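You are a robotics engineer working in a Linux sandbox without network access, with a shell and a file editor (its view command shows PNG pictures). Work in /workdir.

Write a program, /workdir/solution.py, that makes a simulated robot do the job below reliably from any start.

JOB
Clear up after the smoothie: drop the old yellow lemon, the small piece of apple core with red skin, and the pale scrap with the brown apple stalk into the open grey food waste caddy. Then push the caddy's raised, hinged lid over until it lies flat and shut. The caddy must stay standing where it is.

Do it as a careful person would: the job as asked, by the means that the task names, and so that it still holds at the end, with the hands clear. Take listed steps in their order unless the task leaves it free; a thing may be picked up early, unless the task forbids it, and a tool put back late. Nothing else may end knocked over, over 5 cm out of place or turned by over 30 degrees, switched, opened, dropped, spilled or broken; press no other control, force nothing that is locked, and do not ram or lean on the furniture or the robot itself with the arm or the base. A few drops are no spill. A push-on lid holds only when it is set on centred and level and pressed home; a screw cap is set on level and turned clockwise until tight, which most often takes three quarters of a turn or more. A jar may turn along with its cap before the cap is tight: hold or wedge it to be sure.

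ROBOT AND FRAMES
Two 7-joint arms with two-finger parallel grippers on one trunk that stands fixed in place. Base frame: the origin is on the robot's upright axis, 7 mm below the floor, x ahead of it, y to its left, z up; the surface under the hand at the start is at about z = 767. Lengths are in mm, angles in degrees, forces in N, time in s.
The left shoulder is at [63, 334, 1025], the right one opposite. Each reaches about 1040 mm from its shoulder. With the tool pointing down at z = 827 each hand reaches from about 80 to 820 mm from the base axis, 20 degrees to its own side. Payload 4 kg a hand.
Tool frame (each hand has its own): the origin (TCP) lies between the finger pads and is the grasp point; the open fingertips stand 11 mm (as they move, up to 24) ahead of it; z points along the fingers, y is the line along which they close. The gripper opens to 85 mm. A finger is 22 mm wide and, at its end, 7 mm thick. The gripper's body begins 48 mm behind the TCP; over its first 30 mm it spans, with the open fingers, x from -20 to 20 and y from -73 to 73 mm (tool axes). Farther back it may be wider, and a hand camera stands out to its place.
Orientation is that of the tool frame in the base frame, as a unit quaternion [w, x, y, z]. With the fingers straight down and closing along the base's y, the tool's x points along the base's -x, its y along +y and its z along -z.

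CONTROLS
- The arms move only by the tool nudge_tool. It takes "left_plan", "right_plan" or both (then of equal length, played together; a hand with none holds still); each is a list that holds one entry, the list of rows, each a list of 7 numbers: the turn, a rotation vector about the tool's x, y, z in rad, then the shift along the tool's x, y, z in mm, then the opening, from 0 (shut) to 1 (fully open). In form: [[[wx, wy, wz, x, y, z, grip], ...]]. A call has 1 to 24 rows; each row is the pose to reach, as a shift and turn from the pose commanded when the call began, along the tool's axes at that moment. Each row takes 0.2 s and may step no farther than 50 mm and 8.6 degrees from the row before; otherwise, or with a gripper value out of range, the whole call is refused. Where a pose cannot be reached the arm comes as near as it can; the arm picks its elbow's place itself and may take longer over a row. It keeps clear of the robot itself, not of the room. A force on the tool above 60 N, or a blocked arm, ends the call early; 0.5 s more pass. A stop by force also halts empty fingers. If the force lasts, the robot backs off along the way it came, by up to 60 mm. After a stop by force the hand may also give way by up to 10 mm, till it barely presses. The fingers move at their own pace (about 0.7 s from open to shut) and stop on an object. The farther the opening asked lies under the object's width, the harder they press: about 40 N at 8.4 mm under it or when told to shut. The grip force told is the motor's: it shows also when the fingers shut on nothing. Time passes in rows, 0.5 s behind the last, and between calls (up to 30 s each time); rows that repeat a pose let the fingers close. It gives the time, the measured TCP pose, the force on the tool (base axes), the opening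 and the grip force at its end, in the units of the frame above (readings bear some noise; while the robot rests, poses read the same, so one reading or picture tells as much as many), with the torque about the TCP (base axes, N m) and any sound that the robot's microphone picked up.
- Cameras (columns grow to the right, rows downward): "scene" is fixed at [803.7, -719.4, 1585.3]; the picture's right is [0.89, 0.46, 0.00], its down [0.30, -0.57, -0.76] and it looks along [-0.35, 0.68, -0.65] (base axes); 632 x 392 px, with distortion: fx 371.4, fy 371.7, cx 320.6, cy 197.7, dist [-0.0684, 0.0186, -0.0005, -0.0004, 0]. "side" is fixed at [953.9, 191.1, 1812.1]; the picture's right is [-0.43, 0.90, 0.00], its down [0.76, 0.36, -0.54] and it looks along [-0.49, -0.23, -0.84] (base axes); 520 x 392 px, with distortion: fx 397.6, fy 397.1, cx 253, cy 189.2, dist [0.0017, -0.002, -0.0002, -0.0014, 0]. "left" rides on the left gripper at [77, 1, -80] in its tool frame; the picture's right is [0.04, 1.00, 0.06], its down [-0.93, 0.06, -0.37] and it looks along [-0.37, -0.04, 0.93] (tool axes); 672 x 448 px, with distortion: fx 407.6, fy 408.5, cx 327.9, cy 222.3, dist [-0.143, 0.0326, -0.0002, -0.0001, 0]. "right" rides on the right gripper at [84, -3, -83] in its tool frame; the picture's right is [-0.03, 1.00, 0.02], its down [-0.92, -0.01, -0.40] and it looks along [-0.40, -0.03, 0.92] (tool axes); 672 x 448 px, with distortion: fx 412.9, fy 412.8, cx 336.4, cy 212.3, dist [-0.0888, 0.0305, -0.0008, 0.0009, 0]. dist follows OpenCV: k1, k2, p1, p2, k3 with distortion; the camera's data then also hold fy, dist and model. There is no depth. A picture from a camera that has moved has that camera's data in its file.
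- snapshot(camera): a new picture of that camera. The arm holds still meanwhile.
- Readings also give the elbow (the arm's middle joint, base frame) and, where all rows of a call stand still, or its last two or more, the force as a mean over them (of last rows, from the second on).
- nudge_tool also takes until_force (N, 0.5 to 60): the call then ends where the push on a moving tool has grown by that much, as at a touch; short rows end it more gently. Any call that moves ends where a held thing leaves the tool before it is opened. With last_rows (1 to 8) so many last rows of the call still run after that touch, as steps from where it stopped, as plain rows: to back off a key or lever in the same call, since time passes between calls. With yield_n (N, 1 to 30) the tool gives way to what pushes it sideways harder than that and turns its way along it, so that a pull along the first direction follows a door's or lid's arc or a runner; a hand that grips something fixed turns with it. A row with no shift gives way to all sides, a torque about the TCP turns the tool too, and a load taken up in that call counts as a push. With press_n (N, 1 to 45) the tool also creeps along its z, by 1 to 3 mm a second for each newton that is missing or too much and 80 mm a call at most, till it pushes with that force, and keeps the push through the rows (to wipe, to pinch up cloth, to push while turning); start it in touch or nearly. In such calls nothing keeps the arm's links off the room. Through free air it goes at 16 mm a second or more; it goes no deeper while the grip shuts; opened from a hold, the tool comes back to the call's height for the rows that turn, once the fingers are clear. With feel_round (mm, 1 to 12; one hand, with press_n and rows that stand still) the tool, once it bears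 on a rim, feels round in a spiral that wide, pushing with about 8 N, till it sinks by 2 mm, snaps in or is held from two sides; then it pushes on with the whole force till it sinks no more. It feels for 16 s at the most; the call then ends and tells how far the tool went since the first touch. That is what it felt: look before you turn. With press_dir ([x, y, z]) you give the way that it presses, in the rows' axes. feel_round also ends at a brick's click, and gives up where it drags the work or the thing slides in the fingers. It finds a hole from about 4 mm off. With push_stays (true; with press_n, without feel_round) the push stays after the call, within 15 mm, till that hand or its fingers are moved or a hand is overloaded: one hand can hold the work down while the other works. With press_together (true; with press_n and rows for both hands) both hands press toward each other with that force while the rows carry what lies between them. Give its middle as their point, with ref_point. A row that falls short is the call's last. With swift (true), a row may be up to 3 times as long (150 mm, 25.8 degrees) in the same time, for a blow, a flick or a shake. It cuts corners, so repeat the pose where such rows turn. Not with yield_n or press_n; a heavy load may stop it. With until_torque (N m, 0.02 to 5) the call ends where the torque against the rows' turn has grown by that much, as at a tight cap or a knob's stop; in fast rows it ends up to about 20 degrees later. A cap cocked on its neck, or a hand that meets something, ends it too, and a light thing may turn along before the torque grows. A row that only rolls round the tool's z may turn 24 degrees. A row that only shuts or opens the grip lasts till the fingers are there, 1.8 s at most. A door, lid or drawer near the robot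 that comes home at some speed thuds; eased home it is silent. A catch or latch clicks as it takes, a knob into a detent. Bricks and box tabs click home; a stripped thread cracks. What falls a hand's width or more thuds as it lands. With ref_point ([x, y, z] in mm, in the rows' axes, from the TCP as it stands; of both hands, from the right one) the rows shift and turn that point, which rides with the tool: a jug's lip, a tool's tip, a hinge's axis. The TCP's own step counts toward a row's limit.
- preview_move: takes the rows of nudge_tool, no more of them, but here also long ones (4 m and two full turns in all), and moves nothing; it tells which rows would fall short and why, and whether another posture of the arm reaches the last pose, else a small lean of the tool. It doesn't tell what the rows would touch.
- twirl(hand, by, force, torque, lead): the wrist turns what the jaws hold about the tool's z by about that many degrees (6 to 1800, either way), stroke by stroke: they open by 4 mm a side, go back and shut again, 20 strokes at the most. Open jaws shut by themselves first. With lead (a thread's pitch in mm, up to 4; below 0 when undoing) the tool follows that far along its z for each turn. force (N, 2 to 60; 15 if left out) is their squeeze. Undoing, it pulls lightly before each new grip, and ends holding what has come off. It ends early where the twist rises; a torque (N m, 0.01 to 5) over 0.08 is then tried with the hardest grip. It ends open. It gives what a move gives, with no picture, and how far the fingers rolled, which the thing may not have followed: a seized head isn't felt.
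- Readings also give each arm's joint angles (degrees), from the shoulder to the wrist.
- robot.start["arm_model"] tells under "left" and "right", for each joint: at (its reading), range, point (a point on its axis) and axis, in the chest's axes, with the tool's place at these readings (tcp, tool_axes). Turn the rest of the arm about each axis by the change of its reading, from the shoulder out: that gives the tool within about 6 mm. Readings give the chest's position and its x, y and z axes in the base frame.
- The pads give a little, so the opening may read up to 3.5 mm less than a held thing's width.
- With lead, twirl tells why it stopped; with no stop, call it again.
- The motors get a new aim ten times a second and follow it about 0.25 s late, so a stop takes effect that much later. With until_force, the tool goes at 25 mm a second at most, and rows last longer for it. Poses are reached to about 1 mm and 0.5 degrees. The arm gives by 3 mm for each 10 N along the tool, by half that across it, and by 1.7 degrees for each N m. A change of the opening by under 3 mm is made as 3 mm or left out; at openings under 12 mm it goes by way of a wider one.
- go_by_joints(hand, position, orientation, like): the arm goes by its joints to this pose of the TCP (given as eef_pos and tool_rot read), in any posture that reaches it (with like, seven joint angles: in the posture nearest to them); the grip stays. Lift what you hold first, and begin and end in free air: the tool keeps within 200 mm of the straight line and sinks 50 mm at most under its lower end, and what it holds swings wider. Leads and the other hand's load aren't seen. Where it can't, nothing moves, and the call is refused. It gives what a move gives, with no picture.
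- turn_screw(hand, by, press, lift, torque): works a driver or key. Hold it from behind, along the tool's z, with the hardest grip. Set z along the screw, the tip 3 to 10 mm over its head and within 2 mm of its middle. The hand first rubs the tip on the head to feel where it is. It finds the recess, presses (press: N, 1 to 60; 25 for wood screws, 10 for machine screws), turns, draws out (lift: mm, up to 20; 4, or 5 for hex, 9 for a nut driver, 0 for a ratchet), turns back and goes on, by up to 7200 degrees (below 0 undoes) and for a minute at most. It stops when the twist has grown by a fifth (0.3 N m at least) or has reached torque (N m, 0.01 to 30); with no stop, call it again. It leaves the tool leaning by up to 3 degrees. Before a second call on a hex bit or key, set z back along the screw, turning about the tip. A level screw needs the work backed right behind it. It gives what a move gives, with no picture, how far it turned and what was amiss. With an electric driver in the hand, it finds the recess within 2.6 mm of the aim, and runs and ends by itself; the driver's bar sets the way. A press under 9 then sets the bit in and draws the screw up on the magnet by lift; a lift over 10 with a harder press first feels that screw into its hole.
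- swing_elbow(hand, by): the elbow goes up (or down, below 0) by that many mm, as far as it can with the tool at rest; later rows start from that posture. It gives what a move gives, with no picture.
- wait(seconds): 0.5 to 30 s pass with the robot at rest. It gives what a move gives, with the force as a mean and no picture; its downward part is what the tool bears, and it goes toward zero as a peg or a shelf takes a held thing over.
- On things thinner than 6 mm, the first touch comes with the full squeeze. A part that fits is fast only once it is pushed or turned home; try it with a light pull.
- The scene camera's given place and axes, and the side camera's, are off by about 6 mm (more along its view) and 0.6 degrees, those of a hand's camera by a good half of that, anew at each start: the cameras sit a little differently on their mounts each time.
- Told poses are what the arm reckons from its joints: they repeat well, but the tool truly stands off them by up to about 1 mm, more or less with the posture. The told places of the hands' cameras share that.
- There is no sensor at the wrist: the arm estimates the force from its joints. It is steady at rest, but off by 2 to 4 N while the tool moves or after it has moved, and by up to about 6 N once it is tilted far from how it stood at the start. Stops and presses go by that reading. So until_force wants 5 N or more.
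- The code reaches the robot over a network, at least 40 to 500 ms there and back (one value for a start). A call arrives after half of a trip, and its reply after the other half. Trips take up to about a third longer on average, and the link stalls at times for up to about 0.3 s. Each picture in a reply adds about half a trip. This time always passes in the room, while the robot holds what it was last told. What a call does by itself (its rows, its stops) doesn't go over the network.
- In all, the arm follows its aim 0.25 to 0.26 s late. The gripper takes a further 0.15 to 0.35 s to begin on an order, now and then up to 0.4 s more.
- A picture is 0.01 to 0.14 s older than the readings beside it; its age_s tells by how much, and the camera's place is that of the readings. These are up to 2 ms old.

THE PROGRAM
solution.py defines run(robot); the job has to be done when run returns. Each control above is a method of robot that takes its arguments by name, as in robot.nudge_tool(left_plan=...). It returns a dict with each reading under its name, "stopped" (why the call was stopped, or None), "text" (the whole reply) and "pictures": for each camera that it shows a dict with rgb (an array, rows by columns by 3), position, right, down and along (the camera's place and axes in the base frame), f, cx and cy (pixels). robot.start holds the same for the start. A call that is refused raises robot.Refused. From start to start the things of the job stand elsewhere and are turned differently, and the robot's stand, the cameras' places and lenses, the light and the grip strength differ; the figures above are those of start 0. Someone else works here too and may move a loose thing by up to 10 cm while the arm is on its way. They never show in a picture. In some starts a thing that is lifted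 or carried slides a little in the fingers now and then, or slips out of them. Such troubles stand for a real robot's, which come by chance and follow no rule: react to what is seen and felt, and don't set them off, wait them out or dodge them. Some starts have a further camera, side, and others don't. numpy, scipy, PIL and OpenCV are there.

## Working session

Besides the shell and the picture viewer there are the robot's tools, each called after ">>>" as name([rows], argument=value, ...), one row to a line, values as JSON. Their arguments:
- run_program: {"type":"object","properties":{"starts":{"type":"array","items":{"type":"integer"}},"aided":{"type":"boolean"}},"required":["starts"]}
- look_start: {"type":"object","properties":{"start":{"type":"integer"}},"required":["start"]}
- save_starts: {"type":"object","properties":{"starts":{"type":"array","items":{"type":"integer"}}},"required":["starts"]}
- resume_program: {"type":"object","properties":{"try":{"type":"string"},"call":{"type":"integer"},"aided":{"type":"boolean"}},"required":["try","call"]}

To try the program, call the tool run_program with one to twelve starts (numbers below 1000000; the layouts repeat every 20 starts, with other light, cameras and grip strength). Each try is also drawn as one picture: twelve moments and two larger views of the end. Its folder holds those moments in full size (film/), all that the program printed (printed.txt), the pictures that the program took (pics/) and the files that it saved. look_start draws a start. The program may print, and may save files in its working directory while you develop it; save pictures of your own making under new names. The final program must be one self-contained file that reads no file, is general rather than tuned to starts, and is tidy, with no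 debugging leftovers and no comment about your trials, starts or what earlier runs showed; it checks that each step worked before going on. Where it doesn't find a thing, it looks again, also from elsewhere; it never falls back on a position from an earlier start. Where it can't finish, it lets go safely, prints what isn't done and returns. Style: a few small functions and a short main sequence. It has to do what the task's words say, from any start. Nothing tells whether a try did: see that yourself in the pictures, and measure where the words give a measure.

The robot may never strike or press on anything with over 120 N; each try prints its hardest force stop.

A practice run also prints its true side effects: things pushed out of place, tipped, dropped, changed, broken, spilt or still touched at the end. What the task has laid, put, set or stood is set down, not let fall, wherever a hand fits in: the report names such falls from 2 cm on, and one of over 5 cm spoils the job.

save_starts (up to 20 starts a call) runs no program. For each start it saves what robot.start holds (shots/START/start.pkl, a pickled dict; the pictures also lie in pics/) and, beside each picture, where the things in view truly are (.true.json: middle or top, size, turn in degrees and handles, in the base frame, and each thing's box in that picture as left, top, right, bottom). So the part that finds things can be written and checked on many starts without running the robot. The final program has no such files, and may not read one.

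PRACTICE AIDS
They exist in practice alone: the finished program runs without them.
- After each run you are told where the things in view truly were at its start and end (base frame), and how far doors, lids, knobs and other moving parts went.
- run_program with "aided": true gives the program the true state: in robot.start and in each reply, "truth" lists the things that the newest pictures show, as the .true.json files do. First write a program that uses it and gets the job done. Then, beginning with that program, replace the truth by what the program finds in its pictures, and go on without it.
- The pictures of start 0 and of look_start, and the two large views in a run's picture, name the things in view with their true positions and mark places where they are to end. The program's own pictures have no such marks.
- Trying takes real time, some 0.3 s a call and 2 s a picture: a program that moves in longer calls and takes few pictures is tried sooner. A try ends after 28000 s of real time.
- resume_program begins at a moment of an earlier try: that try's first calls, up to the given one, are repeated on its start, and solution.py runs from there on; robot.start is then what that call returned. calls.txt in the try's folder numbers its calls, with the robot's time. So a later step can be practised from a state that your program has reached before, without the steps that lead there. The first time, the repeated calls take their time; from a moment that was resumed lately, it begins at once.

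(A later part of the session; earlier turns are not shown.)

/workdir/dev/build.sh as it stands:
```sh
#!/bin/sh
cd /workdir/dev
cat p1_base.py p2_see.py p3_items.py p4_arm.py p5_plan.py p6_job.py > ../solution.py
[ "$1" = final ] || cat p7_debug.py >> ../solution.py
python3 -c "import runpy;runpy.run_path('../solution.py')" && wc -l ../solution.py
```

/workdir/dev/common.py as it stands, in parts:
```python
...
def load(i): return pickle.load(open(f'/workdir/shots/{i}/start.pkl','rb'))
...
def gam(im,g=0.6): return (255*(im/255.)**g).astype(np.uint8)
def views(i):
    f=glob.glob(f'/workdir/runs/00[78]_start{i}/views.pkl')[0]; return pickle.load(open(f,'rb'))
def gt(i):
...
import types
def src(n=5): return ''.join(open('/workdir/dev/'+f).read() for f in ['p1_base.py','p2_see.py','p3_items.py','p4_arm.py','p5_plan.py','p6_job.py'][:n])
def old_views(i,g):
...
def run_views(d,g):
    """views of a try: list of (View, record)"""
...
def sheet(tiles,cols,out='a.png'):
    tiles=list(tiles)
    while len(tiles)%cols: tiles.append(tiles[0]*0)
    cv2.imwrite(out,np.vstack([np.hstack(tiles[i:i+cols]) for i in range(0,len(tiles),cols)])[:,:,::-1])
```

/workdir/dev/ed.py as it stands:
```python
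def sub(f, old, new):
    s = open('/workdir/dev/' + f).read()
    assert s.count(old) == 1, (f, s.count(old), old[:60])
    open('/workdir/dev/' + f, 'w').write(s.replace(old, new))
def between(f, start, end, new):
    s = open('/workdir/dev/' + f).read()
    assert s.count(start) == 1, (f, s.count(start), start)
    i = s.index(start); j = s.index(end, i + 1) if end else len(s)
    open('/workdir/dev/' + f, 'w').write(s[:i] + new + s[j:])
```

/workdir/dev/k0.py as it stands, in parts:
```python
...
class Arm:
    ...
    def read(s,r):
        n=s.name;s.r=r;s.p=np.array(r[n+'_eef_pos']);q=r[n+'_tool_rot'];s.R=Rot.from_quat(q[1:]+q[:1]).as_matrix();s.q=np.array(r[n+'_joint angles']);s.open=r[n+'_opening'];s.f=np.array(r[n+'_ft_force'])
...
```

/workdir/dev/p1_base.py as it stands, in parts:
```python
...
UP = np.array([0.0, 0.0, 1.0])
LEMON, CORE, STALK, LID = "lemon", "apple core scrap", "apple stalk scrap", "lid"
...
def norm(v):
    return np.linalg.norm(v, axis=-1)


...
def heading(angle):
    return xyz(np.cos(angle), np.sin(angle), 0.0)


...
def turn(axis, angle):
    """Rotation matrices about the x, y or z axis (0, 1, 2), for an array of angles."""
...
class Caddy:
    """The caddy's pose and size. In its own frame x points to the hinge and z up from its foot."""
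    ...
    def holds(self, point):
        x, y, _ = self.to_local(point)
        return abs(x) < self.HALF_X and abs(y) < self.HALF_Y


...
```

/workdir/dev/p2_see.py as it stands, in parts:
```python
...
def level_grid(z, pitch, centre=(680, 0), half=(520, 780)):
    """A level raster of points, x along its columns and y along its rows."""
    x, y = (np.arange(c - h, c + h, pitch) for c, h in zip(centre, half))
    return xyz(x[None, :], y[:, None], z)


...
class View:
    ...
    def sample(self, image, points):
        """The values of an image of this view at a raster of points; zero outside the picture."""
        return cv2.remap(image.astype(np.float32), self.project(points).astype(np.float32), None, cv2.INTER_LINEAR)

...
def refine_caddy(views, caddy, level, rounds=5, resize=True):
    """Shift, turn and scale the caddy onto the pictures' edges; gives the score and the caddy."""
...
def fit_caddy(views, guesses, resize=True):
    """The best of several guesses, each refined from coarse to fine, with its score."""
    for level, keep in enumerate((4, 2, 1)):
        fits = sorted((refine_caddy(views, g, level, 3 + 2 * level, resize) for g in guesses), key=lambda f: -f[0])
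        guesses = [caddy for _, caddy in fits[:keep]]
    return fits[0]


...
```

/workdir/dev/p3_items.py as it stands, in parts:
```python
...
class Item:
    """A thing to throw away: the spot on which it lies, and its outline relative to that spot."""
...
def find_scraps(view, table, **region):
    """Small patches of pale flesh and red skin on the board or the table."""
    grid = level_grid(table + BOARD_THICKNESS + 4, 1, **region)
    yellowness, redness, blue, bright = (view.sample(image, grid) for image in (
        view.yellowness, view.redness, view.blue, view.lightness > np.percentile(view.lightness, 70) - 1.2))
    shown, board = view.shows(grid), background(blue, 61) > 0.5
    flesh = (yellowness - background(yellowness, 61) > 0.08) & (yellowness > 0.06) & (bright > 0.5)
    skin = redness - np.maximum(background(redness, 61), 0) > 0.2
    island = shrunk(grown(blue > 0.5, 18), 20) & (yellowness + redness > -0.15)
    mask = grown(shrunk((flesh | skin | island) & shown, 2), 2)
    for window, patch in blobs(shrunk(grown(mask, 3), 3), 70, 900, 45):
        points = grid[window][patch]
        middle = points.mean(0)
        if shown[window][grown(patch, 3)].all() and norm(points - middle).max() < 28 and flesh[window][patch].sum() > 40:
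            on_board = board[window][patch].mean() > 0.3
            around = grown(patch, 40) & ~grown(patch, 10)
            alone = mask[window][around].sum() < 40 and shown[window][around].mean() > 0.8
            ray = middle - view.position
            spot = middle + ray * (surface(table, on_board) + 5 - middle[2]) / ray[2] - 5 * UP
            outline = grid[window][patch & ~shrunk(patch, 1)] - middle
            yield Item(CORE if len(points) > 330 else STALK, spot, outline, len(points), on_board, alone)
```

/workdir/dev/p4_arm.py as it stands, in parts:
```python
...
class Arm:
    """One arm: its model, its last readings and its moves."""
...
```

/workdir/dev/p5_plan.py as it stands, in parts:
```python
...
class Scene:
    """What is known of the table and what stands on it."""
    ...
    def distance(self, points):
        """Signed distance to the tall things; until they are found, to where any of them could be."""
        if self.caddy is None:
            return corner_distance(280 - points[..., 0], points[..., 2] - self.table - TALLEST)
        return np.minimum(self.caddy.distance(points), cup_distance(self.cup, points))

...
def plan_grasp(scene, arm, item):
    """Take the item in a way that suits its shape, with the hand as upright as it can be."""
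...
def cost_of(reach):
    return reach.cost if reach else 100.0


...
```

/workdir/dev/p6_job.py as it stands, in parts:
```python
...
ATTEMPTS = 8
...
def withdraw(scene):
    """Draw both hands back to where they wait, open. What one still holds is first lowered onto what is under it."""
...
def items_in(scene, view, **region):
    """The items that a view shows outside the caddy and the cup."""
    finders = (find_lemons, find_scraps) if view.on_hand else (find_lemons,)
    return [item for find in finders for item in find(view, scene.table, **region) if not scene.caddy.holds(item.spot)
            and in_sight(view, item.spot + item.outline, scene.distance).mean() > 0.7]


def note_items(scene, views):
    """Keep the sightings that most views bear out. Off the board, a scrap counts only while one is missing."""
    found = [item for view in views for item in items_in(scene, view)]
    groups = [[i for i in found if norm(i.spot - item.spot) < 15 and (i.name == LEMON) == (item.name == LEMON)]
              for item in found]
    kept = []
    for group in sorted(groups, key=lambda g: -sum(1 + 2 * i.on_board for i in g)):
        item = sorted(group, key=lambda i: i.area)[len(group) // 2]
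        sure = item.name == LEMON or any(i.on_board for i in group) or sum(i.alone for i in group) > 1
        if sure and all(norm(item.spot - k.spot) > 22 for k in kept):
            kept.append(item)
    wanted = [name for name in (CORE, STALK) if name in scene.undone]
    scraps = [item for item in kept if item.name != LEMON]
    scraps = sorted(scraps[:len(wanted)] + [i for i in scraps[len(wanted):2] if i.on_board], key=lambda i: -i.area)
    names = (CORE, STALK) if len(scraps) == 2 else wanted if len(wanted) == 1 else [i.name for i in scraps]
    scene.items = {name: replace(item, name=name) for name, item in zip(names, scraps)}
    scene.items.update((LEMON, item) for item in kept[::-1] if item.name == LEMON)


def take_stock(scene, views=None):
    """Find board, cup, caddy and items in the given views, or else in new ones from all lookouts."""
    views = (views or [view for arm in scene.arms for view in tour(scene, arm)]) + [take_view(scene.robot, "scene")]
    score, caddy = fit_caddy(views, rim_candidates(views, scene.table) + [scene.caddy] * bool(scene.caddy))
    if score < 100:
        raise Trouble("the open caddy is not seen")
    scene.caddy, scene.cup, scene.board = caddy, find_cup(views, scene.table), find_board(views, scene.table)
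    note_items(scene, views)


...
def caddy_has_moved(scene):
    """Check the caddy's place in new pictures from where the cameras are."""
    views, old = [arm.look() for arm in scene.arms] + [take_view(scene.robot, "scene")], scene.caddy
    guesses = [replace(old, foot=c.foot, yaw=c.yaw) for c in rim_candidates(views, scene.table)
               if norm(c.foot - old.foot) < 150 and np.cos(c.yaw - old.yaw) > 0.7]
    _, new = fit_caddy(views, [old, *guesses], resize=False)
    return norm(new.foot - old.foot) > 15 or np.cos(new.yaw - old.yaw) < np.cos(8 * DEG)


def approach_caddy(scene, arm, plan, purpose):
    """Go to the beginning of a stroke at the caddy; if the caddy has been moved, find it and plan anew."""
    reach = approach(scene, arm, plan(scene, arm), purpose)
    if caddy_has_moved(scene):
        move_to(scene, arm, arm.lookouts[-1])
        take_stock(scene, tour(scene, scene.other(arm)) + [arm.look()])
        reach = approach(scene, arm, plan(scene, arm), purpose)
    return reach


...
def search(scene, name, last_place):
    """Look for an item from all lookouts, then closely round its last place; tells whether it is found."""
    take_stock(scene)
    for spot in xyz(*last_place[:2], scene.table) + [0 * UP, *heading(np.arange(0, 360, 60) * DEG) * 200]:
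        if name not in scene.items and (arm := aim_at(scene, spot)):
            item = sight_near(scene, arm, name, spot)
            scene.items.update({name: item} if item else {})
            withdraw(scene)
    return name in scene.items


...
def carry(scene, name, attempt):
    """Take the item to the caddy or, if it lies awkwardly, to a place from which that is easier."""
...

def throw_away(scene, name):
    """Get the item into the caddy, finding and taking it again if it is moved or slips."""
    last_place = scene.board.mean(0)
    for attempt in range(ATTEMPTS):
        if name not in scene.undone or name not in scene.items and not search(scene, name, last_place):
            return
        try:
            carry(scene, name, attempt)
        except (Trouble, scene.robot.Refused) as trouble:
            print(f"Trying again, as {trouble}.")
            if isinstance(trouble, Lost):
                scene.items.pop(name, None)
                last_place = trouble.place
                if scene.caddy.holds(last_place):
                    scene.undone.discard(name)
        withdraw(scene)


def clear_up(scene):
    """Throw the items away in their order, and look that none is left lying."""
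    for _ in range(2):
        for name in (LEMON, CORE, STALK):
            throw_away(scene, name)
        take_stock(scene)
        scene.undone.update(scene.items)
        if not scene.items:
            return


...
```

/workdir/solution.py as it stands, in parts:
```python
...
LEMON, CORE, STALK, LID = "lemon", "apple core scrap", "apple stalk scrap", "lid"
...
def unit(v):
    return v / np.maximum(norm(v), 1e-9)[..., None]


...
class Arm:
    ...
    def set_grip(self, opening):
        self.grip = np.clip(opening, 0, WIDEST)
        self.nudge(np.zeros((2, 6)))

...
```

```bash
cd /workdir/dev && python3 - <<'E'
from ed import *
between('p6_job.py','    _, new = fit_caddy(views, [old','\n\ndef approach_caddy','''    return fit_caddy(views, [old, *guesses], resize=False)[0] > 1.18 * refine_caddy(views, old, 2, resize=False)[0]
''')
sub('p6_job.py','''"""Check the caddy's place in new pictures from where the cameras are."""''','''"""Whether the caddy fits new pictures, taken from where the cameras are, clearly better at another place."""''')
E
./build.sh; cat > t1.py <<'E'
import re,glob,pickle,numpy as np,sys
G=pickle.load(open('/workdir/dev/gt.pkl','rb'))
N={'lemon':'lemon','core scrap':'apple core scrap','talk scrap':'apple stalk scrap'}
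for d in sorted(glob.glob('/workdir/runs/03[12]_*')):
    T=G[int(d[-3:])%20][1]; s=open(d+'/log.txt').read(); out=[]
    for k,n in N.items():
        P=[np.array(eval(x)) for x in re.findall(r"sight_near \('%s', (\[.*?\])"%k,s)][:3]
        out.append([int(np.linalg.norm((p-T[n]['centre'])[:2])) for p in P])
    print(d[-3:],out,re.findall(r"'(?:core|talk) scrap': \(\[.*?\], (\d+)",[l for l in s.split('\n') if '# take_stock' in l][1]))
E
python3 t1.py
```

```text
1308 ../solution.py
101 [[1, 3], [3, 4], [10, 9]] ['485', '231']
104 [[1, 1], [5, 5, 205], [23, 23]] ['447', '225']
105 [[6, 7], [4, 5], [12, 12]] ['607', '171']
106 [[3, 5], [3, 3], [14, 14, 200]] ['419', '170']
108 [[7, 8], [7, 6], [15, 15]] ['621', '203']
110 [[0, 0], [4, 4, 210], [11, 11]] ['500', '243']
102 [[1, 2], [5, 5], [11, 12]] ['631', '250']
103 [[7, 9], [5, 5], [20, 21]] ['481', '198']
107 [[0, 0], [7, 7], [13, 13]] ['694', '324']
109 [[6, 7], [4, 5], [13, 13]] ['535', '285']
111 [[1, 1], [6, 5], [10, 11]] ['728', '314']
113 [[1, 0], [5, 5], [11, 11]] ['597', '262']
114 [[0, 0], [3, 4, 5], [9, 10]] ['400', '208']
115 [[1, 1], [4, 5, 171], [11, 11, 107]] ['693', '257']
116 [[6, 7], [2, 3], [12, 11]] ['549', '234']
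117 [[0, 1], [7, 7], [9, 10, 181]] ['595', '241']
118 [[0, 0], [5, 5, 276], [12, 12, 212]] ['570', '318']
152 [[5, 6], [5, 6], [11, 12]] ['401', '241']
```

View /workdir/runs/032_start118/film.png

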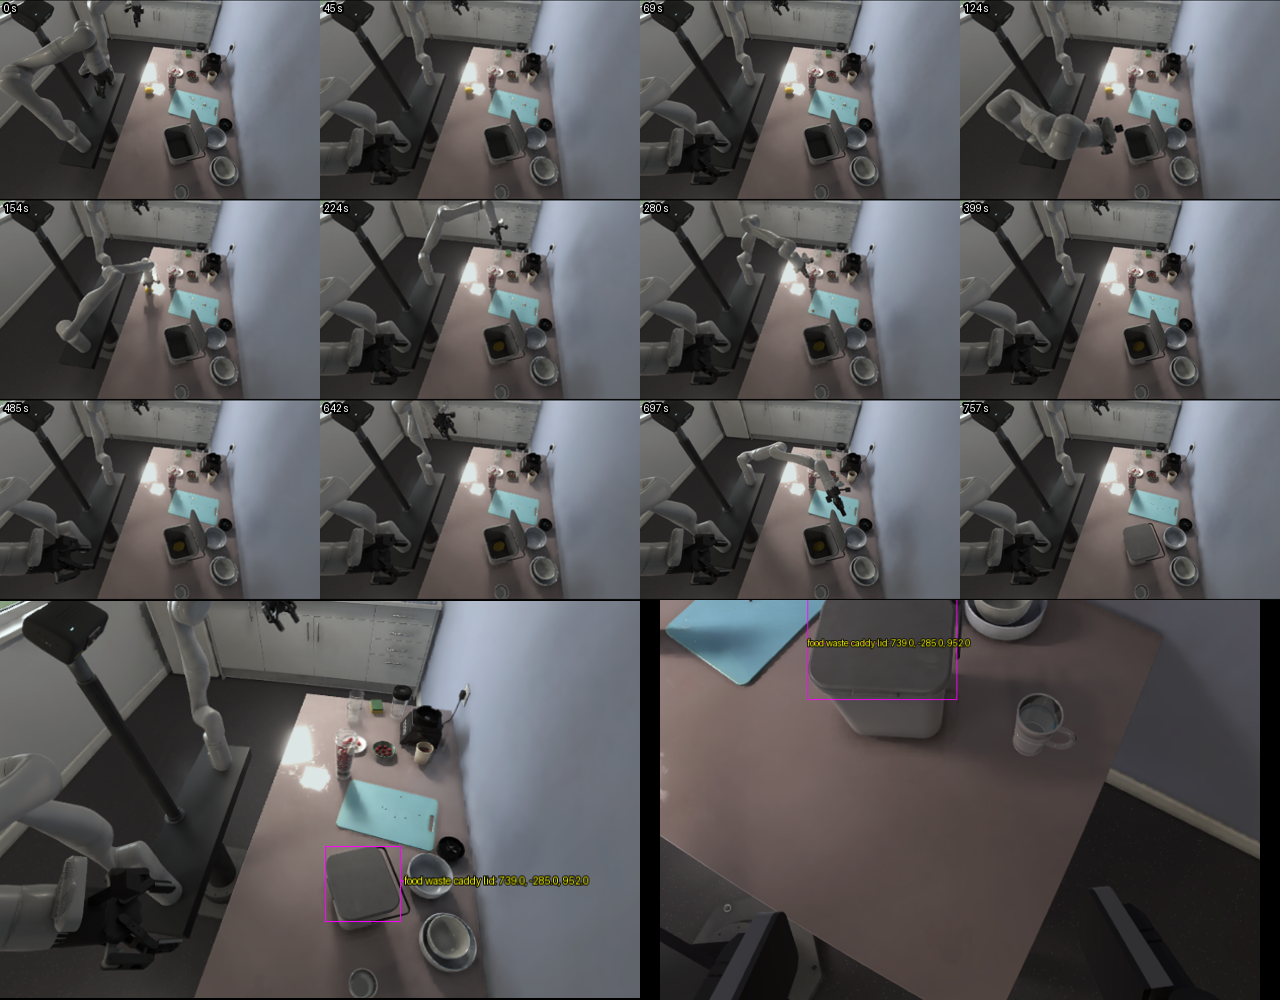

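```bash
cd /workdir/dev; for s in 031_start104 032_start103; do grep "# take_stock" ../runs/$s/log.txt | sed -n 2p | grep -o "{.*"; done; cat > t_false.py <<'E'
from common import *
import sys
exec(src(6))
tiles=[]
for d in sorted(glob.glob('/workdir/runs/%s_*'%sys.argv[1])):
    V=run_views(d.split('/')[-1],globals()); idx=[k for k,(v,r) in enumerate(V) if r['where']=='take_stock'][-1]
    s=V[idx][1]['scene']; sc=Scene(None,[],s['table'],s['cup'],Caddy(**s['caddy'])); sc.undone={CORE}
    views=[v for v,_ in V[idx-6:idx+1]]; note_items(sc,views)
    f=[(v,i) for v in views for i in items_in(sc,v)]
    print(d[-3:],{k:i.spot.round().tolist() for k,i in sc.items.items()},len(f),[(i.spot[:2].round().tolist(),i.area,int(i.on_board)) for v,i in f if i.alone or i.on_board])
    for v,i in f:
        if i.alone or i.on_board: tiles.append(gam(np.clip(v.sample(v.rgb,level_grid(i.spot[2]+5,1,i.spot[:2].round(),(80,80))),0,255).astype(np.uint8),.7))
if tiles: sheet(tiles,9)
E
python3 t_false.py '03[12]'
```

```text
{'core scrap': ([698.0, 407.0, 775.0], 447), 'talk scrap': ([603.0, 219.0, 775.0], 225), 'lemon': ([287.0, 305.0, 768.0], 3681)})
{'core scrap': ([664.0, 283.0, 757.0], 481), 'talk scrap': ([734.0, 294.0, 757.0], 198), 'lemon': ([530.0, -29.0, 750.0], 3239)})
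101 {} 6 []
104 {} 7 []
105 {} 6 []
106 {} 21 [([1148.0, 367.0], 89, 0), ([930.0, -594.0], 124, 0)]
108 {} 17 []
110 {} 13 [([927.0, 723.0], 101, 0)]
102 {'apple core scrap': [996.0, 580.0, 755.0]} 12 [([996.0, 580.0], 82, 0), ([987.0, 593.0], 74, 0), ([1130.0, 81.0], 83, 0)]
103 {} 10 []
107 {} 20 [([1071.0, 327.0], 137, 0)]
109 {} 13 [([1175.0, 658.0], 113, 0)]
111 {'apple core scrap': [1060.0, 450.0, 761.0]} 19 [([733.0, 195.0], 221, 0), ([1060.0, 450.0], 317, 0), ([1052.0, 452.0], 387, 0)]
113 {} 3 []
114 {} 14 [([832.0, 725.0], 186, 0), ([865.0, -546.0], 175, 0)]
115 {} 5 []
116 {} 21 []
117 {} 13 [([639.0, 626.0], 242, 0)]
118 {} 11 [([1015.0, 428.0], 137, 0)]
152 {} 15 [([934.0, 604.0], 223, 0)]
```

```bash
cd /workdir/dev && cat > e3.py <<'E'
from ed import *
f='p6_job.py'
between(f,'def note_items','    found = [item for view','''def note_items(scene, views, lost_at):
    """Keep the sightings that most views bear out. Off the board, a scrap counts only near where one was lost."""
''')
sub(f,'''        sure = item.name == LEMON or any(i.on_board for i in group) or sum(i.alone for i in group) > 1
''','''        stray = lost_at is not None and norm((item.spot - lost_at)[:2]) < 400 and sum(i.alone for i in group) > 1
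        sure = stray or item.name == LEMON or any(i.on_board for i in group)
''')
sub(f,'def take_stock(scene, views=None):','def take_stock(scene, views=None, lost_at=None):')
sub(f,'    note_items(scene, views)\n','    note_items(scene, views, lost_at)\n')
sub(f,'''    take_stock(scene)
    for spot in''','''    take_stock(scene, lost_at=last_place)
    for spot in''')
between(f,'def throw_away','def clear_up','''def throw_away(scene, name):
    """Get the item into the caddy, finding and taking it again if it is moved or slips."""
    last_place = scene.board.mean(0)
    for attempt in range(ATTEMPTS):
        if name not in scene.undone:
            return
        if name not in scene.items and not search(scene, name, last_place):
            if scene.caddy.holds(last_place):  # it slipped over the mouth and lies nowhere else
                scene.undone.discard(name)
            return
        try:
            carry(scene, name, attempt)
        except (Trouble, scene.robot.Refused) as trouble:
            print(f"Trying again, as {trouble}.")
            if isinstance(trouble, Lost):
                scene.items.pop(name, None)
                last_place = trouble.place
        withdraw(scene)


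''')
sub('p3_items.py','len(points) > 330','len(points) > 345')
E
python3 e3.py; ./build.sh; cat > t_mc.py <<'E'
from common import *
import sys
exec(src(6))
rng=np.random.default_rng(int(sys.argv[1]))
D={int(d[-3:])%20:d for d in sorted(glob.glob('/workdir/runs/012_start100')+glob.glob('/workdir/runs/03[12]_*'))}
for l in sorted(D)[int(sys.argv[1])::2]:
    start,P=pickle.load(open(D[l]+'/views.pkl','rb')); rb=types.SimpleNamespace(start=start)
    s=[r for r in P if 'sight_near' in r['where']][0]['scene']; arms=[Arm(rb,n) for n in ('left','right')]
    for a in arms: a.joints=a.lookouts[-1]
    sc=Scene(rb,arms,s['table'],s['cup'],Caddy(**s['caddy'])); bad=[]; n=0
    for name,it in s['items'].items():
        for k in range(12):
            item=Item(**it); item=replace(item,spot=item.spot+heading(rng.uniform(0,7))*rng.uniform(30,100),outline=item.outline@turn(2,rng.uniform(-.5,.5)))
            if sc.distance(item.spot+30*UP)<40 or sc.caddy.holds(item.spot): continue
            c=min(cost_of(plan_grasp(sc,a,item)) for a in arms); n+=1
            if c>9: bad.append('%s(%d,%d) c%d cup%d cad%d'%(name[-10:-6] or 'lem',*item.spot[:2],c,norm((item.spot-sc.cup)[:2]),sc.caddy.distance(item.spot+160*UP)))
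    print(l,n,*bad,flush=True)
E
(python3 t_mc.py 0 > m0.txt & python3 t_mc.py 1 > m1.txt; wait); cat m0.txt m1.txt
```

```text
1311 ../solution.py
0 35
2 36
4 36
6 34 talk(1047,89) c100 cup311 cad425 talk(982,207) c11 cup203 cad492 talk(1069,97) c100 cup325 cad445 talk(1062,90) c100 cup322 cad435 talk(1073,134) c100 cup313 cad476
8 36 core(988,116) c9 cup304 cad493 core(1025,87) c100 cup348 cad506 talk(1030,-86) c100 cup446 cad419
10 36
12 36
14 35
16 36 talk(797,136) c100 cup91 cad441 talk(840,49) c9 cup169 cad409 talk(780,82) c10 cup103 cad389
18 36 core(1027,95) c13 cup430 cad305
1 36
3 33
5 35 core(1046,221) c11 cup434 cad472 core(1056,154) c100 cup473 cad470
7 36
9 36 core(771,332) c100 cup81 cad449
11 33 talk(848,222) c10 cup173 cad276 talk(802,278) c100 cup107 cad302 talk(796,255) c11 cup112 cad279 talk(772,246) c12 cup97 cad262
13 36
15 36 core(723,447) c100 cup89 cad519
17 36
```

```bash
cd /workdir/dev && cat > p8_test.py <<'E'

_done = set()
_swing = Arm.swing_to
def _sw(self, joints):
    _swing(self, joints)
    if self.load == LEMON and 'lemon' not in _done:
        _done.add('lemon'); g = self.grip; self.load = None; self.set_grip(g + 12); self.load = LEMON; self.set_grip(g)
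Arm.swing_to = _sw
_sn = sight_near
def sight_near(scene, arm, name, spot):
    r = _sn(scene, arm, name, spot)
    if r and name == CORE and 'core' not in _done:
        _done.add('core'); r = replace(r, spot=r.spot + 85 * unit(scene.board.mean(0) - [100, 0, 0] - r.spot))
    return r
_chm = caddy_has_moved
def caddy_has_moved(scene):
    for a in scene.arms:
        if a.load == STALK and 'stalk' not in _done:
            _done.add('stalk'); a.set_grip(30)
    return _chm(scene)
E
./build.sh; cat p8_test.py >> ../solution.py
```

```text
1311 ../solution.py
```

>>> run_program(starts=[120,121,123,127,135,199], aided=true)

```text
start 120: the program ran to its end; ended at 767 s after 328 calls; force stops 0; side effects: none; picture: runs/033_start120/film.png
truly, at the start (base frame, mm): apple core scrap middle [795.0, 35.0, 780.0], turned -29.0 degrees; caddy top [477.0, -249.0, 771.0], turned -102.0 degrees; apple stalk scrap middle [684.0, 103.0, 778.0], turned 100.0 degrees; lemon middle [461.0, 208.0, 794.0], turned -98.0 degrees; food waste caddy lid middle [567.0, -268.0, 1051.0], turned to 85.0 degrees (shut 0.0, open 108.0); apple piece middle [548.0, 299.0, 933.0], turned 131.0 degrees; raspberry middle [562.0, 298.0, 936.0], turned 176.0 degrees; apple piece middle [540.0, 320.0, 937.0], turned -85.0 degrees; food waste caddy handle middle [568.0, -269.0, 919.0], turned to -94.0 degrees (shut -94.0, open 94.0); raspberry middle [554.0, 318.0, 919.0], turned 42.0 degrees; apple piece middle [539.0, 335.0, 915.0], turned -87.0 degrees
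truly, at the end (base frame, mm): apple core scrap middle [448.0, -186.0, 777.0], turned -86.0 degrees; apple stalk scrap middle [454.0, -281.0, 774.0], turned -158.0 degrees; lemon middle [513.0, -198.0, 795.0], turned 154.0 degrees; food waste caddy lid middle [477.0, -248.0, 961.0], turned to -0.0 degrees (shut 0.0, open 108.0)
truly, parts that move: food waste caddy lid turns from 0 (shut) to 108 (open) degrees: 85 at the start, -0 to 85 on the way, -0 at the end; food waste caddy handle turns from -94 (shut) to 94 (open) degrees: -94 at the start, -94 to -94 on the way, -94 at the end; steel tall-cup rotor turns from 0 (shut) to 360 (open) degrees: -0 at the start, -0 to -0 on the way, -0 at the end
Trying again, as the lemon slipped out of the fingers.
Trying again, as the apple stalk scrap slipped out of the fingers.
clock 767 real 870 cpu 168 pics 60

start 121: the program ran to its end; ended at 751 s after 332 calls; force stops 0; side effects: none; picture: runs/033_start121/film.png
truly, at the start (base frame, mm): apple core scrap middle [688.0, 257.0, 770.0], turned -100.0 degrees; apple stalk scrap middle [732.0, 389.0, 768.0], turned -69.0 degrees; lemon middle [399.0, 321.0, 786.0], turned -13.0 degrees; food waste caddy lid middle [688.0, -287.0, 1021.0], turned to 85.0 degrees (shut 0.0, open 108.0)
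truly, at the end (base frame, mm): apple core scrap middle [648.0, -216.0, 763.0], turned 25.0 degrees; apple stalk scrap middle [651.0, -192.0, 765.0], turned -110.0 degrees; lemon middle [608.0, -262.0, 786.0], turned 107.0 degrees; food waste caddy lid middle [613.0, -243.0, 937.0], turned to -0.0 degrees (shut 0.0, open 108.0)
truly, parts that move: food waste caddy lid turns from 0 (shut) to 108 (open) degrees: 85 at the start, -0 to 85 on the way, -0 at the end; food waste caddy handle turns from -94 (shut) to 94 (open) degrees: -94 at the start, -94 to -94 on the way, -94 at the end; steel tall-cup rotor turns from 0 (shut) to 360 (open) degrees: -0 at the start, -0 to -0 on the way, -0 at the end
Trying again, as the lemon slipped out of the fingers.
Trying again, as the apple stalk scrap slipped out of the fingers.
clock 750 real 829 cpu 171 pics 60

start 123: the program ran to its end; ended at 940 s after 409 calls; force stops 0; side effects: none; picture: runs/033_start123/film.png
truly, at the start (base frame, mm): apple core scrap middle [660.0, 281.0, 764.0], turned 80.0 degrees; caddy top [517.0, -237.0, 755.0], turned -76.0 degrees; apple stalk scrap middle [722.0, 288.0, 762.0], turned -79.0 degrees; lemon middle [528.0, -33.0, 778.0], turned 53.0 degrees; food waste caddy lid middle [610.0, -215.0, 1043.0], turned to 85.0 degrees (shut 0.0, open 108.0)
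truly, at the end (base frame, mm): apple core scrap middle [478.0, -298.0, 758.0], turned -77.0 degrees; apple stalk scrap middle [467.0, -225.0, 760.0], turned -128.0 degrees; lemon middle [539.0, -174.0, 779.0], turned -180.0 degrees; food waste caddy lid middle [517.0, -237.0, 951.0], turned to -0.0 degrees (shut 0.0, open 108.0)
truly, parts that move: food waste caddy lid turns from 0 (shut) to 108 (open) degrees: 85 at the start, -0 to 85 on the way, -0 at the end; food waste caddy handle turns from -94 (shut) to 94 (open) degrees: -94 at the start, -94 to -94 on the way, -94 at the end
Trying again, as the lemon slipped out of the fingers.
Trying again, as the apple core scrap slipped out of the fingers.
Trying again, as the apple stalk scrap is not where it was.
Trying again, as the apple stalk scrap slipped out of the fingers.
clock 940 real 1022 cpu 231 pics 83

start 127: the program ran to its end; ended at 730 s after 321 calls; force stops 0; side effects: none; picture: runs/033_start127/film.png
truly, at the start (base frame, mm): apple core scrap middle [838.0, 25.0, 773.0], turned 8.0 degrees; caddy top [557.0, -382.0, 763.0], turned 89.0 degrees; apple stalk scrap middle [890.0, -87.0, 771.0], turned -30.0 degrees; lemon middle [601.0, 8.0, 786.0], turned -88.0 degrees; food waste caddy lid middle [468.0, -380.0, 1034.0], turned to 85.0 degrees (shut 0.0, open 108.0); food waste caddy handle middle [467.0, -379.0, 906.0], turned to -94.0 degrees (shut -94.0, open 94.0)
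truly, at the end (base frame, mm): apple core scrap middle [534.0, -318.0, 766.0], turned 140.0 degrees; apple stalk scrap middle [496.0, -400.0, 766.0], turned -28.0 degrees; lemon middle [588.0, -379.0, 787.0], turned -135.0 degrees; food waste caddy lid middle [558.0, -382.0, 947.0], turned to -0.0 degrees (shut 0.0, open 108.0)
truly, parts that move: food waste caddy lid turns from 0 (shut) to 108 (open) degrees: 85 at the start, -0 to 85 on the way, -0 at the end; food waste caddy handle turns from -94 (shut) to 94 (open) degrees: -94 at the start, -94 to -94 on the way, -94 at the end; steel tall-cup rotor turns from 0 (shut) to 360 (open) degrees: -0 at the start, -0 to -0 on the way, -0 at the end
Trying again, as the lemon slipped out of the fingers.
Trying again, as the apple stalk scrap slipped out of the fingers.
clock 730 real 835 cpu 181 pics 60

start 135: the program ran to its end; ended at 996 s after 410 calls; force stops 0; side effects: none; picture: runs/033_start135/film.png
truly, at the start (base frame, mm): apple core scrap middle [744.0, 355.0, 780.0], turned 56.0 degrees; apple stalk scrap middle [802.0, 214.0, 777.0], turned 27.0 degrees; lemon middle [442.0, 407.0, 794.0], turned -45.0 degrees; food waste caddy lid middle [490.0, -143.0, 1037.0], turned to 85.0 degrees (shut 0.0, open 108.0); food waste caddy handle middle [489.0, -142.0, 912.0], turned to -94.0 degrees (shut -94.0, open 94.0); food waste caddy middle [544.0, -212.0, 855.0], turned 38.0 degrees
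truly, at the end (base frame, mm): apple core scrap middle [522.0, -224.0, 773.0], turned 177.0 degrees; apple stalk scrap middle [583.0, -155.0, 773.0], turned 25.0 degrees; lemon middle [524.0, -176.0, 795.0], turned 46.0 degrees; food waste caddy lid middle [545.0, -213.0, 952.0], turned to -0.0 degrees (shut 0.0, open 108.0)
truly, parts that move: food waste caddy lid turns from 0 (shut) to 108 (open) degrees: 85 at the start, -0 to 85 on the way, -0 at the end; food waste caddy handle turns from -94 (shut) to 94 (open) degrees: -94 at the start, -94 to -94 on the way, -94 at the end; steel tall-cup rotor turns from 0 (shut) to 360 (open) degrees: -0 at the start, -0 to -0 on the way, -0 at the end
Trying again, as the lemon slipped out of the fingers.
Trying again, as the apple stalk scrap slipped out of the fingers.
clock 996 real 1086 cpu 219 pics 66

start 199: the program ran to its end; ended at 890 s after 425 calls; force stops 0; side effects: none; picture: runs/033_start199/film.png
truly, at the start (base frame, mm): apple core scrap middle [693.0, 169.0, 763.0], turned -26.0 degrees; caddy top [620.0, -235.0, 754.0], turned -65.0 degrees; apple stalk scrap middle [848.0, 191.0, 762.0], turned -102.0 degrees; lemon middle [401.0, 368.0, 777.0], turned 107.0 degrees; food waste caddy lid middle [702.0, -197.0, 1030.0], turned to 85.0 degrees (shut 0.0, open 108.0)
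truly, at the end (base frame, mm): apple core scrap middle [639.0, -173.0, 760.0], turned 129.0 degrees; caddy top [621.0, -235.0, 754.0], turned -64.0 degrees; apple stalk scrap middle [587.0, -171.0, 763.0], turned -161.0 degrees; lemon middle [684.0, -263.0, 789.0], turned 163.0 degrees; food waste caddy lid middle [620.0, -236.0, 942.0], turned to -0.0 degrees (shut 0.0, open 108.0)
truly, parts that move: food waste caddy lid turns from 0 (shut) to 108 (open) degrees: 85 at the start, -0 to 85 on the way, -0 at the end; food waste caddy handle turns from -94 (shut) to 94 (open) degrees: -94 at the start, -94 to -94 on the way, -94 at the end; steel tall-cup rotor turns from 0 (shut) to 360 (open) degrees: -0 at the start, -0 to -0 on the way, -0 at the end
Trying again, as the lemon slipped out of the fingers.
Trying again, as the fingers got no good hold of the apple core scrap.
Trying again, as the fingers got no good hold of the apple stalk scrap.
Trying again, as the fingers got no good hold of the apple stalk scrap.
Trying again, as the apple stalk scrap slipped out of the fingers.
clock 890 real 1154 cpu 198 pics 71
```

```bash
cd /workdir/dev && ls && wc -l p*.py && python3 sm.py 033
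```

```text
a.png
bak1
build.sh
common.py
core_trials.pkl
e1.py
e2.py
e3.py
ed.py
gt.pkl
h.png
k0.py
k1.py
k2.py
lg
m0.png
m0.txt
m1.png
m1.txt
m2.png
m3.png
m4.png
mont.py
p1_base.py
p2_see.py
p3_items.py
p4_arm.py
p5_plan.py
p6_job.py
p7_debug.py
p8_test.py
shape.py
show.py
sm.py
t1.py
t_caddy.py
t_cal.py
t_col.py
t_cup.py
t_false.py
t_items.py
t_lid.py
t_map.py
t_mc.py
t_moved.py
t_plan.py
t_soft.py
t_tab.py
x1.py
x2.py
x3.py
x4.py
  165 p1_base.py
  201 p2_see.py
   98 p3_items.py
  207 p4_arm.py
  237 p5_plan.py
  352 p6_job.py
   51 p7_debug.py
   20 p8_test.py
 1331 total
033_start120 tab 767.5>766.4 (767) [l c0.0 t0 n13 pk3 o54.4>54.0 F2.9>0.1 drop] [r c0.5 t17 n22 pk3 o52.8>52.8 F3.1>2.5 drop] [l c1.9 t24 n6 pk20 o23.6>23.2 F20.5>19.6 drop] [l c0.0 t0 n3 pk19 o10.0>29.5 F18.8>0.1 drop] refused 0 maxdq 16 press 1 stock 5
033_start121 tab 761.0>757.0 (757) [r c0.2 t9 n22 pk4 o56.8>56.5 F3.8>0.0 drop] [r c0.0 t6 n22 pk3 o57.2>57.2 F3.1>2.9 drop] [l c0.0 t0 n4 pk26 o20.8>20.8 F26.1>25.5 drop] 
     !433 take_hold>grip_firmly>set_grip stopped in row 2 (left hand): the held thing left the tool; the comma
     [l c0.2 t0 n3 pk30 o9.2>29.5 F29.8>0.1 drop] refused 0 maxdq 18 press 2 stock 5
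033_start123 tab 753.0>750.5 (751) [r c0.4 t14 n16 pk3 o53.6>53.3 F3.2>0.0 drop] [r c0.0 t0 n26 pk3 o51.8>51.5 F2.5>2.1 drop] 
     !364 take_hold>grip_firmly>set_grip stopped in row 2 (left hand): the held thing left the tool; the comma
     [l c0.9 t12 n3 pk20 o20.5>15.1 F20.1>0.1 drop] [l c0.0 t0 n3 pk32 o8.6>29.5 F32.2>0.1 drop] refused 0 maxdq 16 press 3 stock 7
033_start127 tab 762.5>758.9 (759) [r c0.0 t0 n10 pk4 o54.4>54.8 F3.8>0.0 drop] [r c1.6 t31 n13 pk5 o52.0>52.0 F4.6>4.8 drop] [r c3.7 t39 n6 pk36 o24.0>23.6 F35.8>33.7 drop] [r c1.5 t33 n3 pk26 o9.6>30.4 F26.5>0.1 drop] refused 0 maxdq 19 press 1 stock 5
033_start135 tab 773.5>765.9 (766) [r c1.4 t29 n22 pk3 o55.1>55.1 F2.6>0.0 drop] [r c0.2 t9 n29 pk3 o54.7>54.7 F2.7>2.2 drop] [l c0.3 t0 n4 pk26 o23.8>22.3 F26.3>16.1 set_down] [r c2.9 t21 n4 pk27 o23.0>22.0 F27.0>17.1 drop] [l c1.1 t24 n4 pk18 o9.4>9.4 F17.8>17.7 set_down] [r c0.7 t24 n5 pk28 o9.4>29.9 F28.0>0.0 drop] refused 1 maxdq 13 press 2 stock 5
033_start199 tab 756.0>749.7 (750) [r c0.3 t14 n34 pk2 o53.6>53.3 F2.3>0.1 drop] [r c0.0 t0 n34 pk3 o51.1>50.8 F2.9>2.0 drop] 
     !389 take_hold>grip_firmly>set_grip stopped in row 2 (left hand): the held thing left the tool; the comma
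     [l c0.0 t3 n5 pk9 o11.5>11.5 F9.3>9.3 ] [l c0.0 t0 n4 pk23 o21.6>20.9 F22.8>21.8 drop] [l c0.4 t21 n5 pk16 o9.7>9.7 F15.2>15.2 ] [l c0.4 t21 n5 pk13 o9.7>9.7 F12.0>12.0 ] [l c0.4 t21 n3 pk16 o9.7>29.5 F16.1>0.0 drop] refused 0 maxdq 14 press 1 stock 5
```

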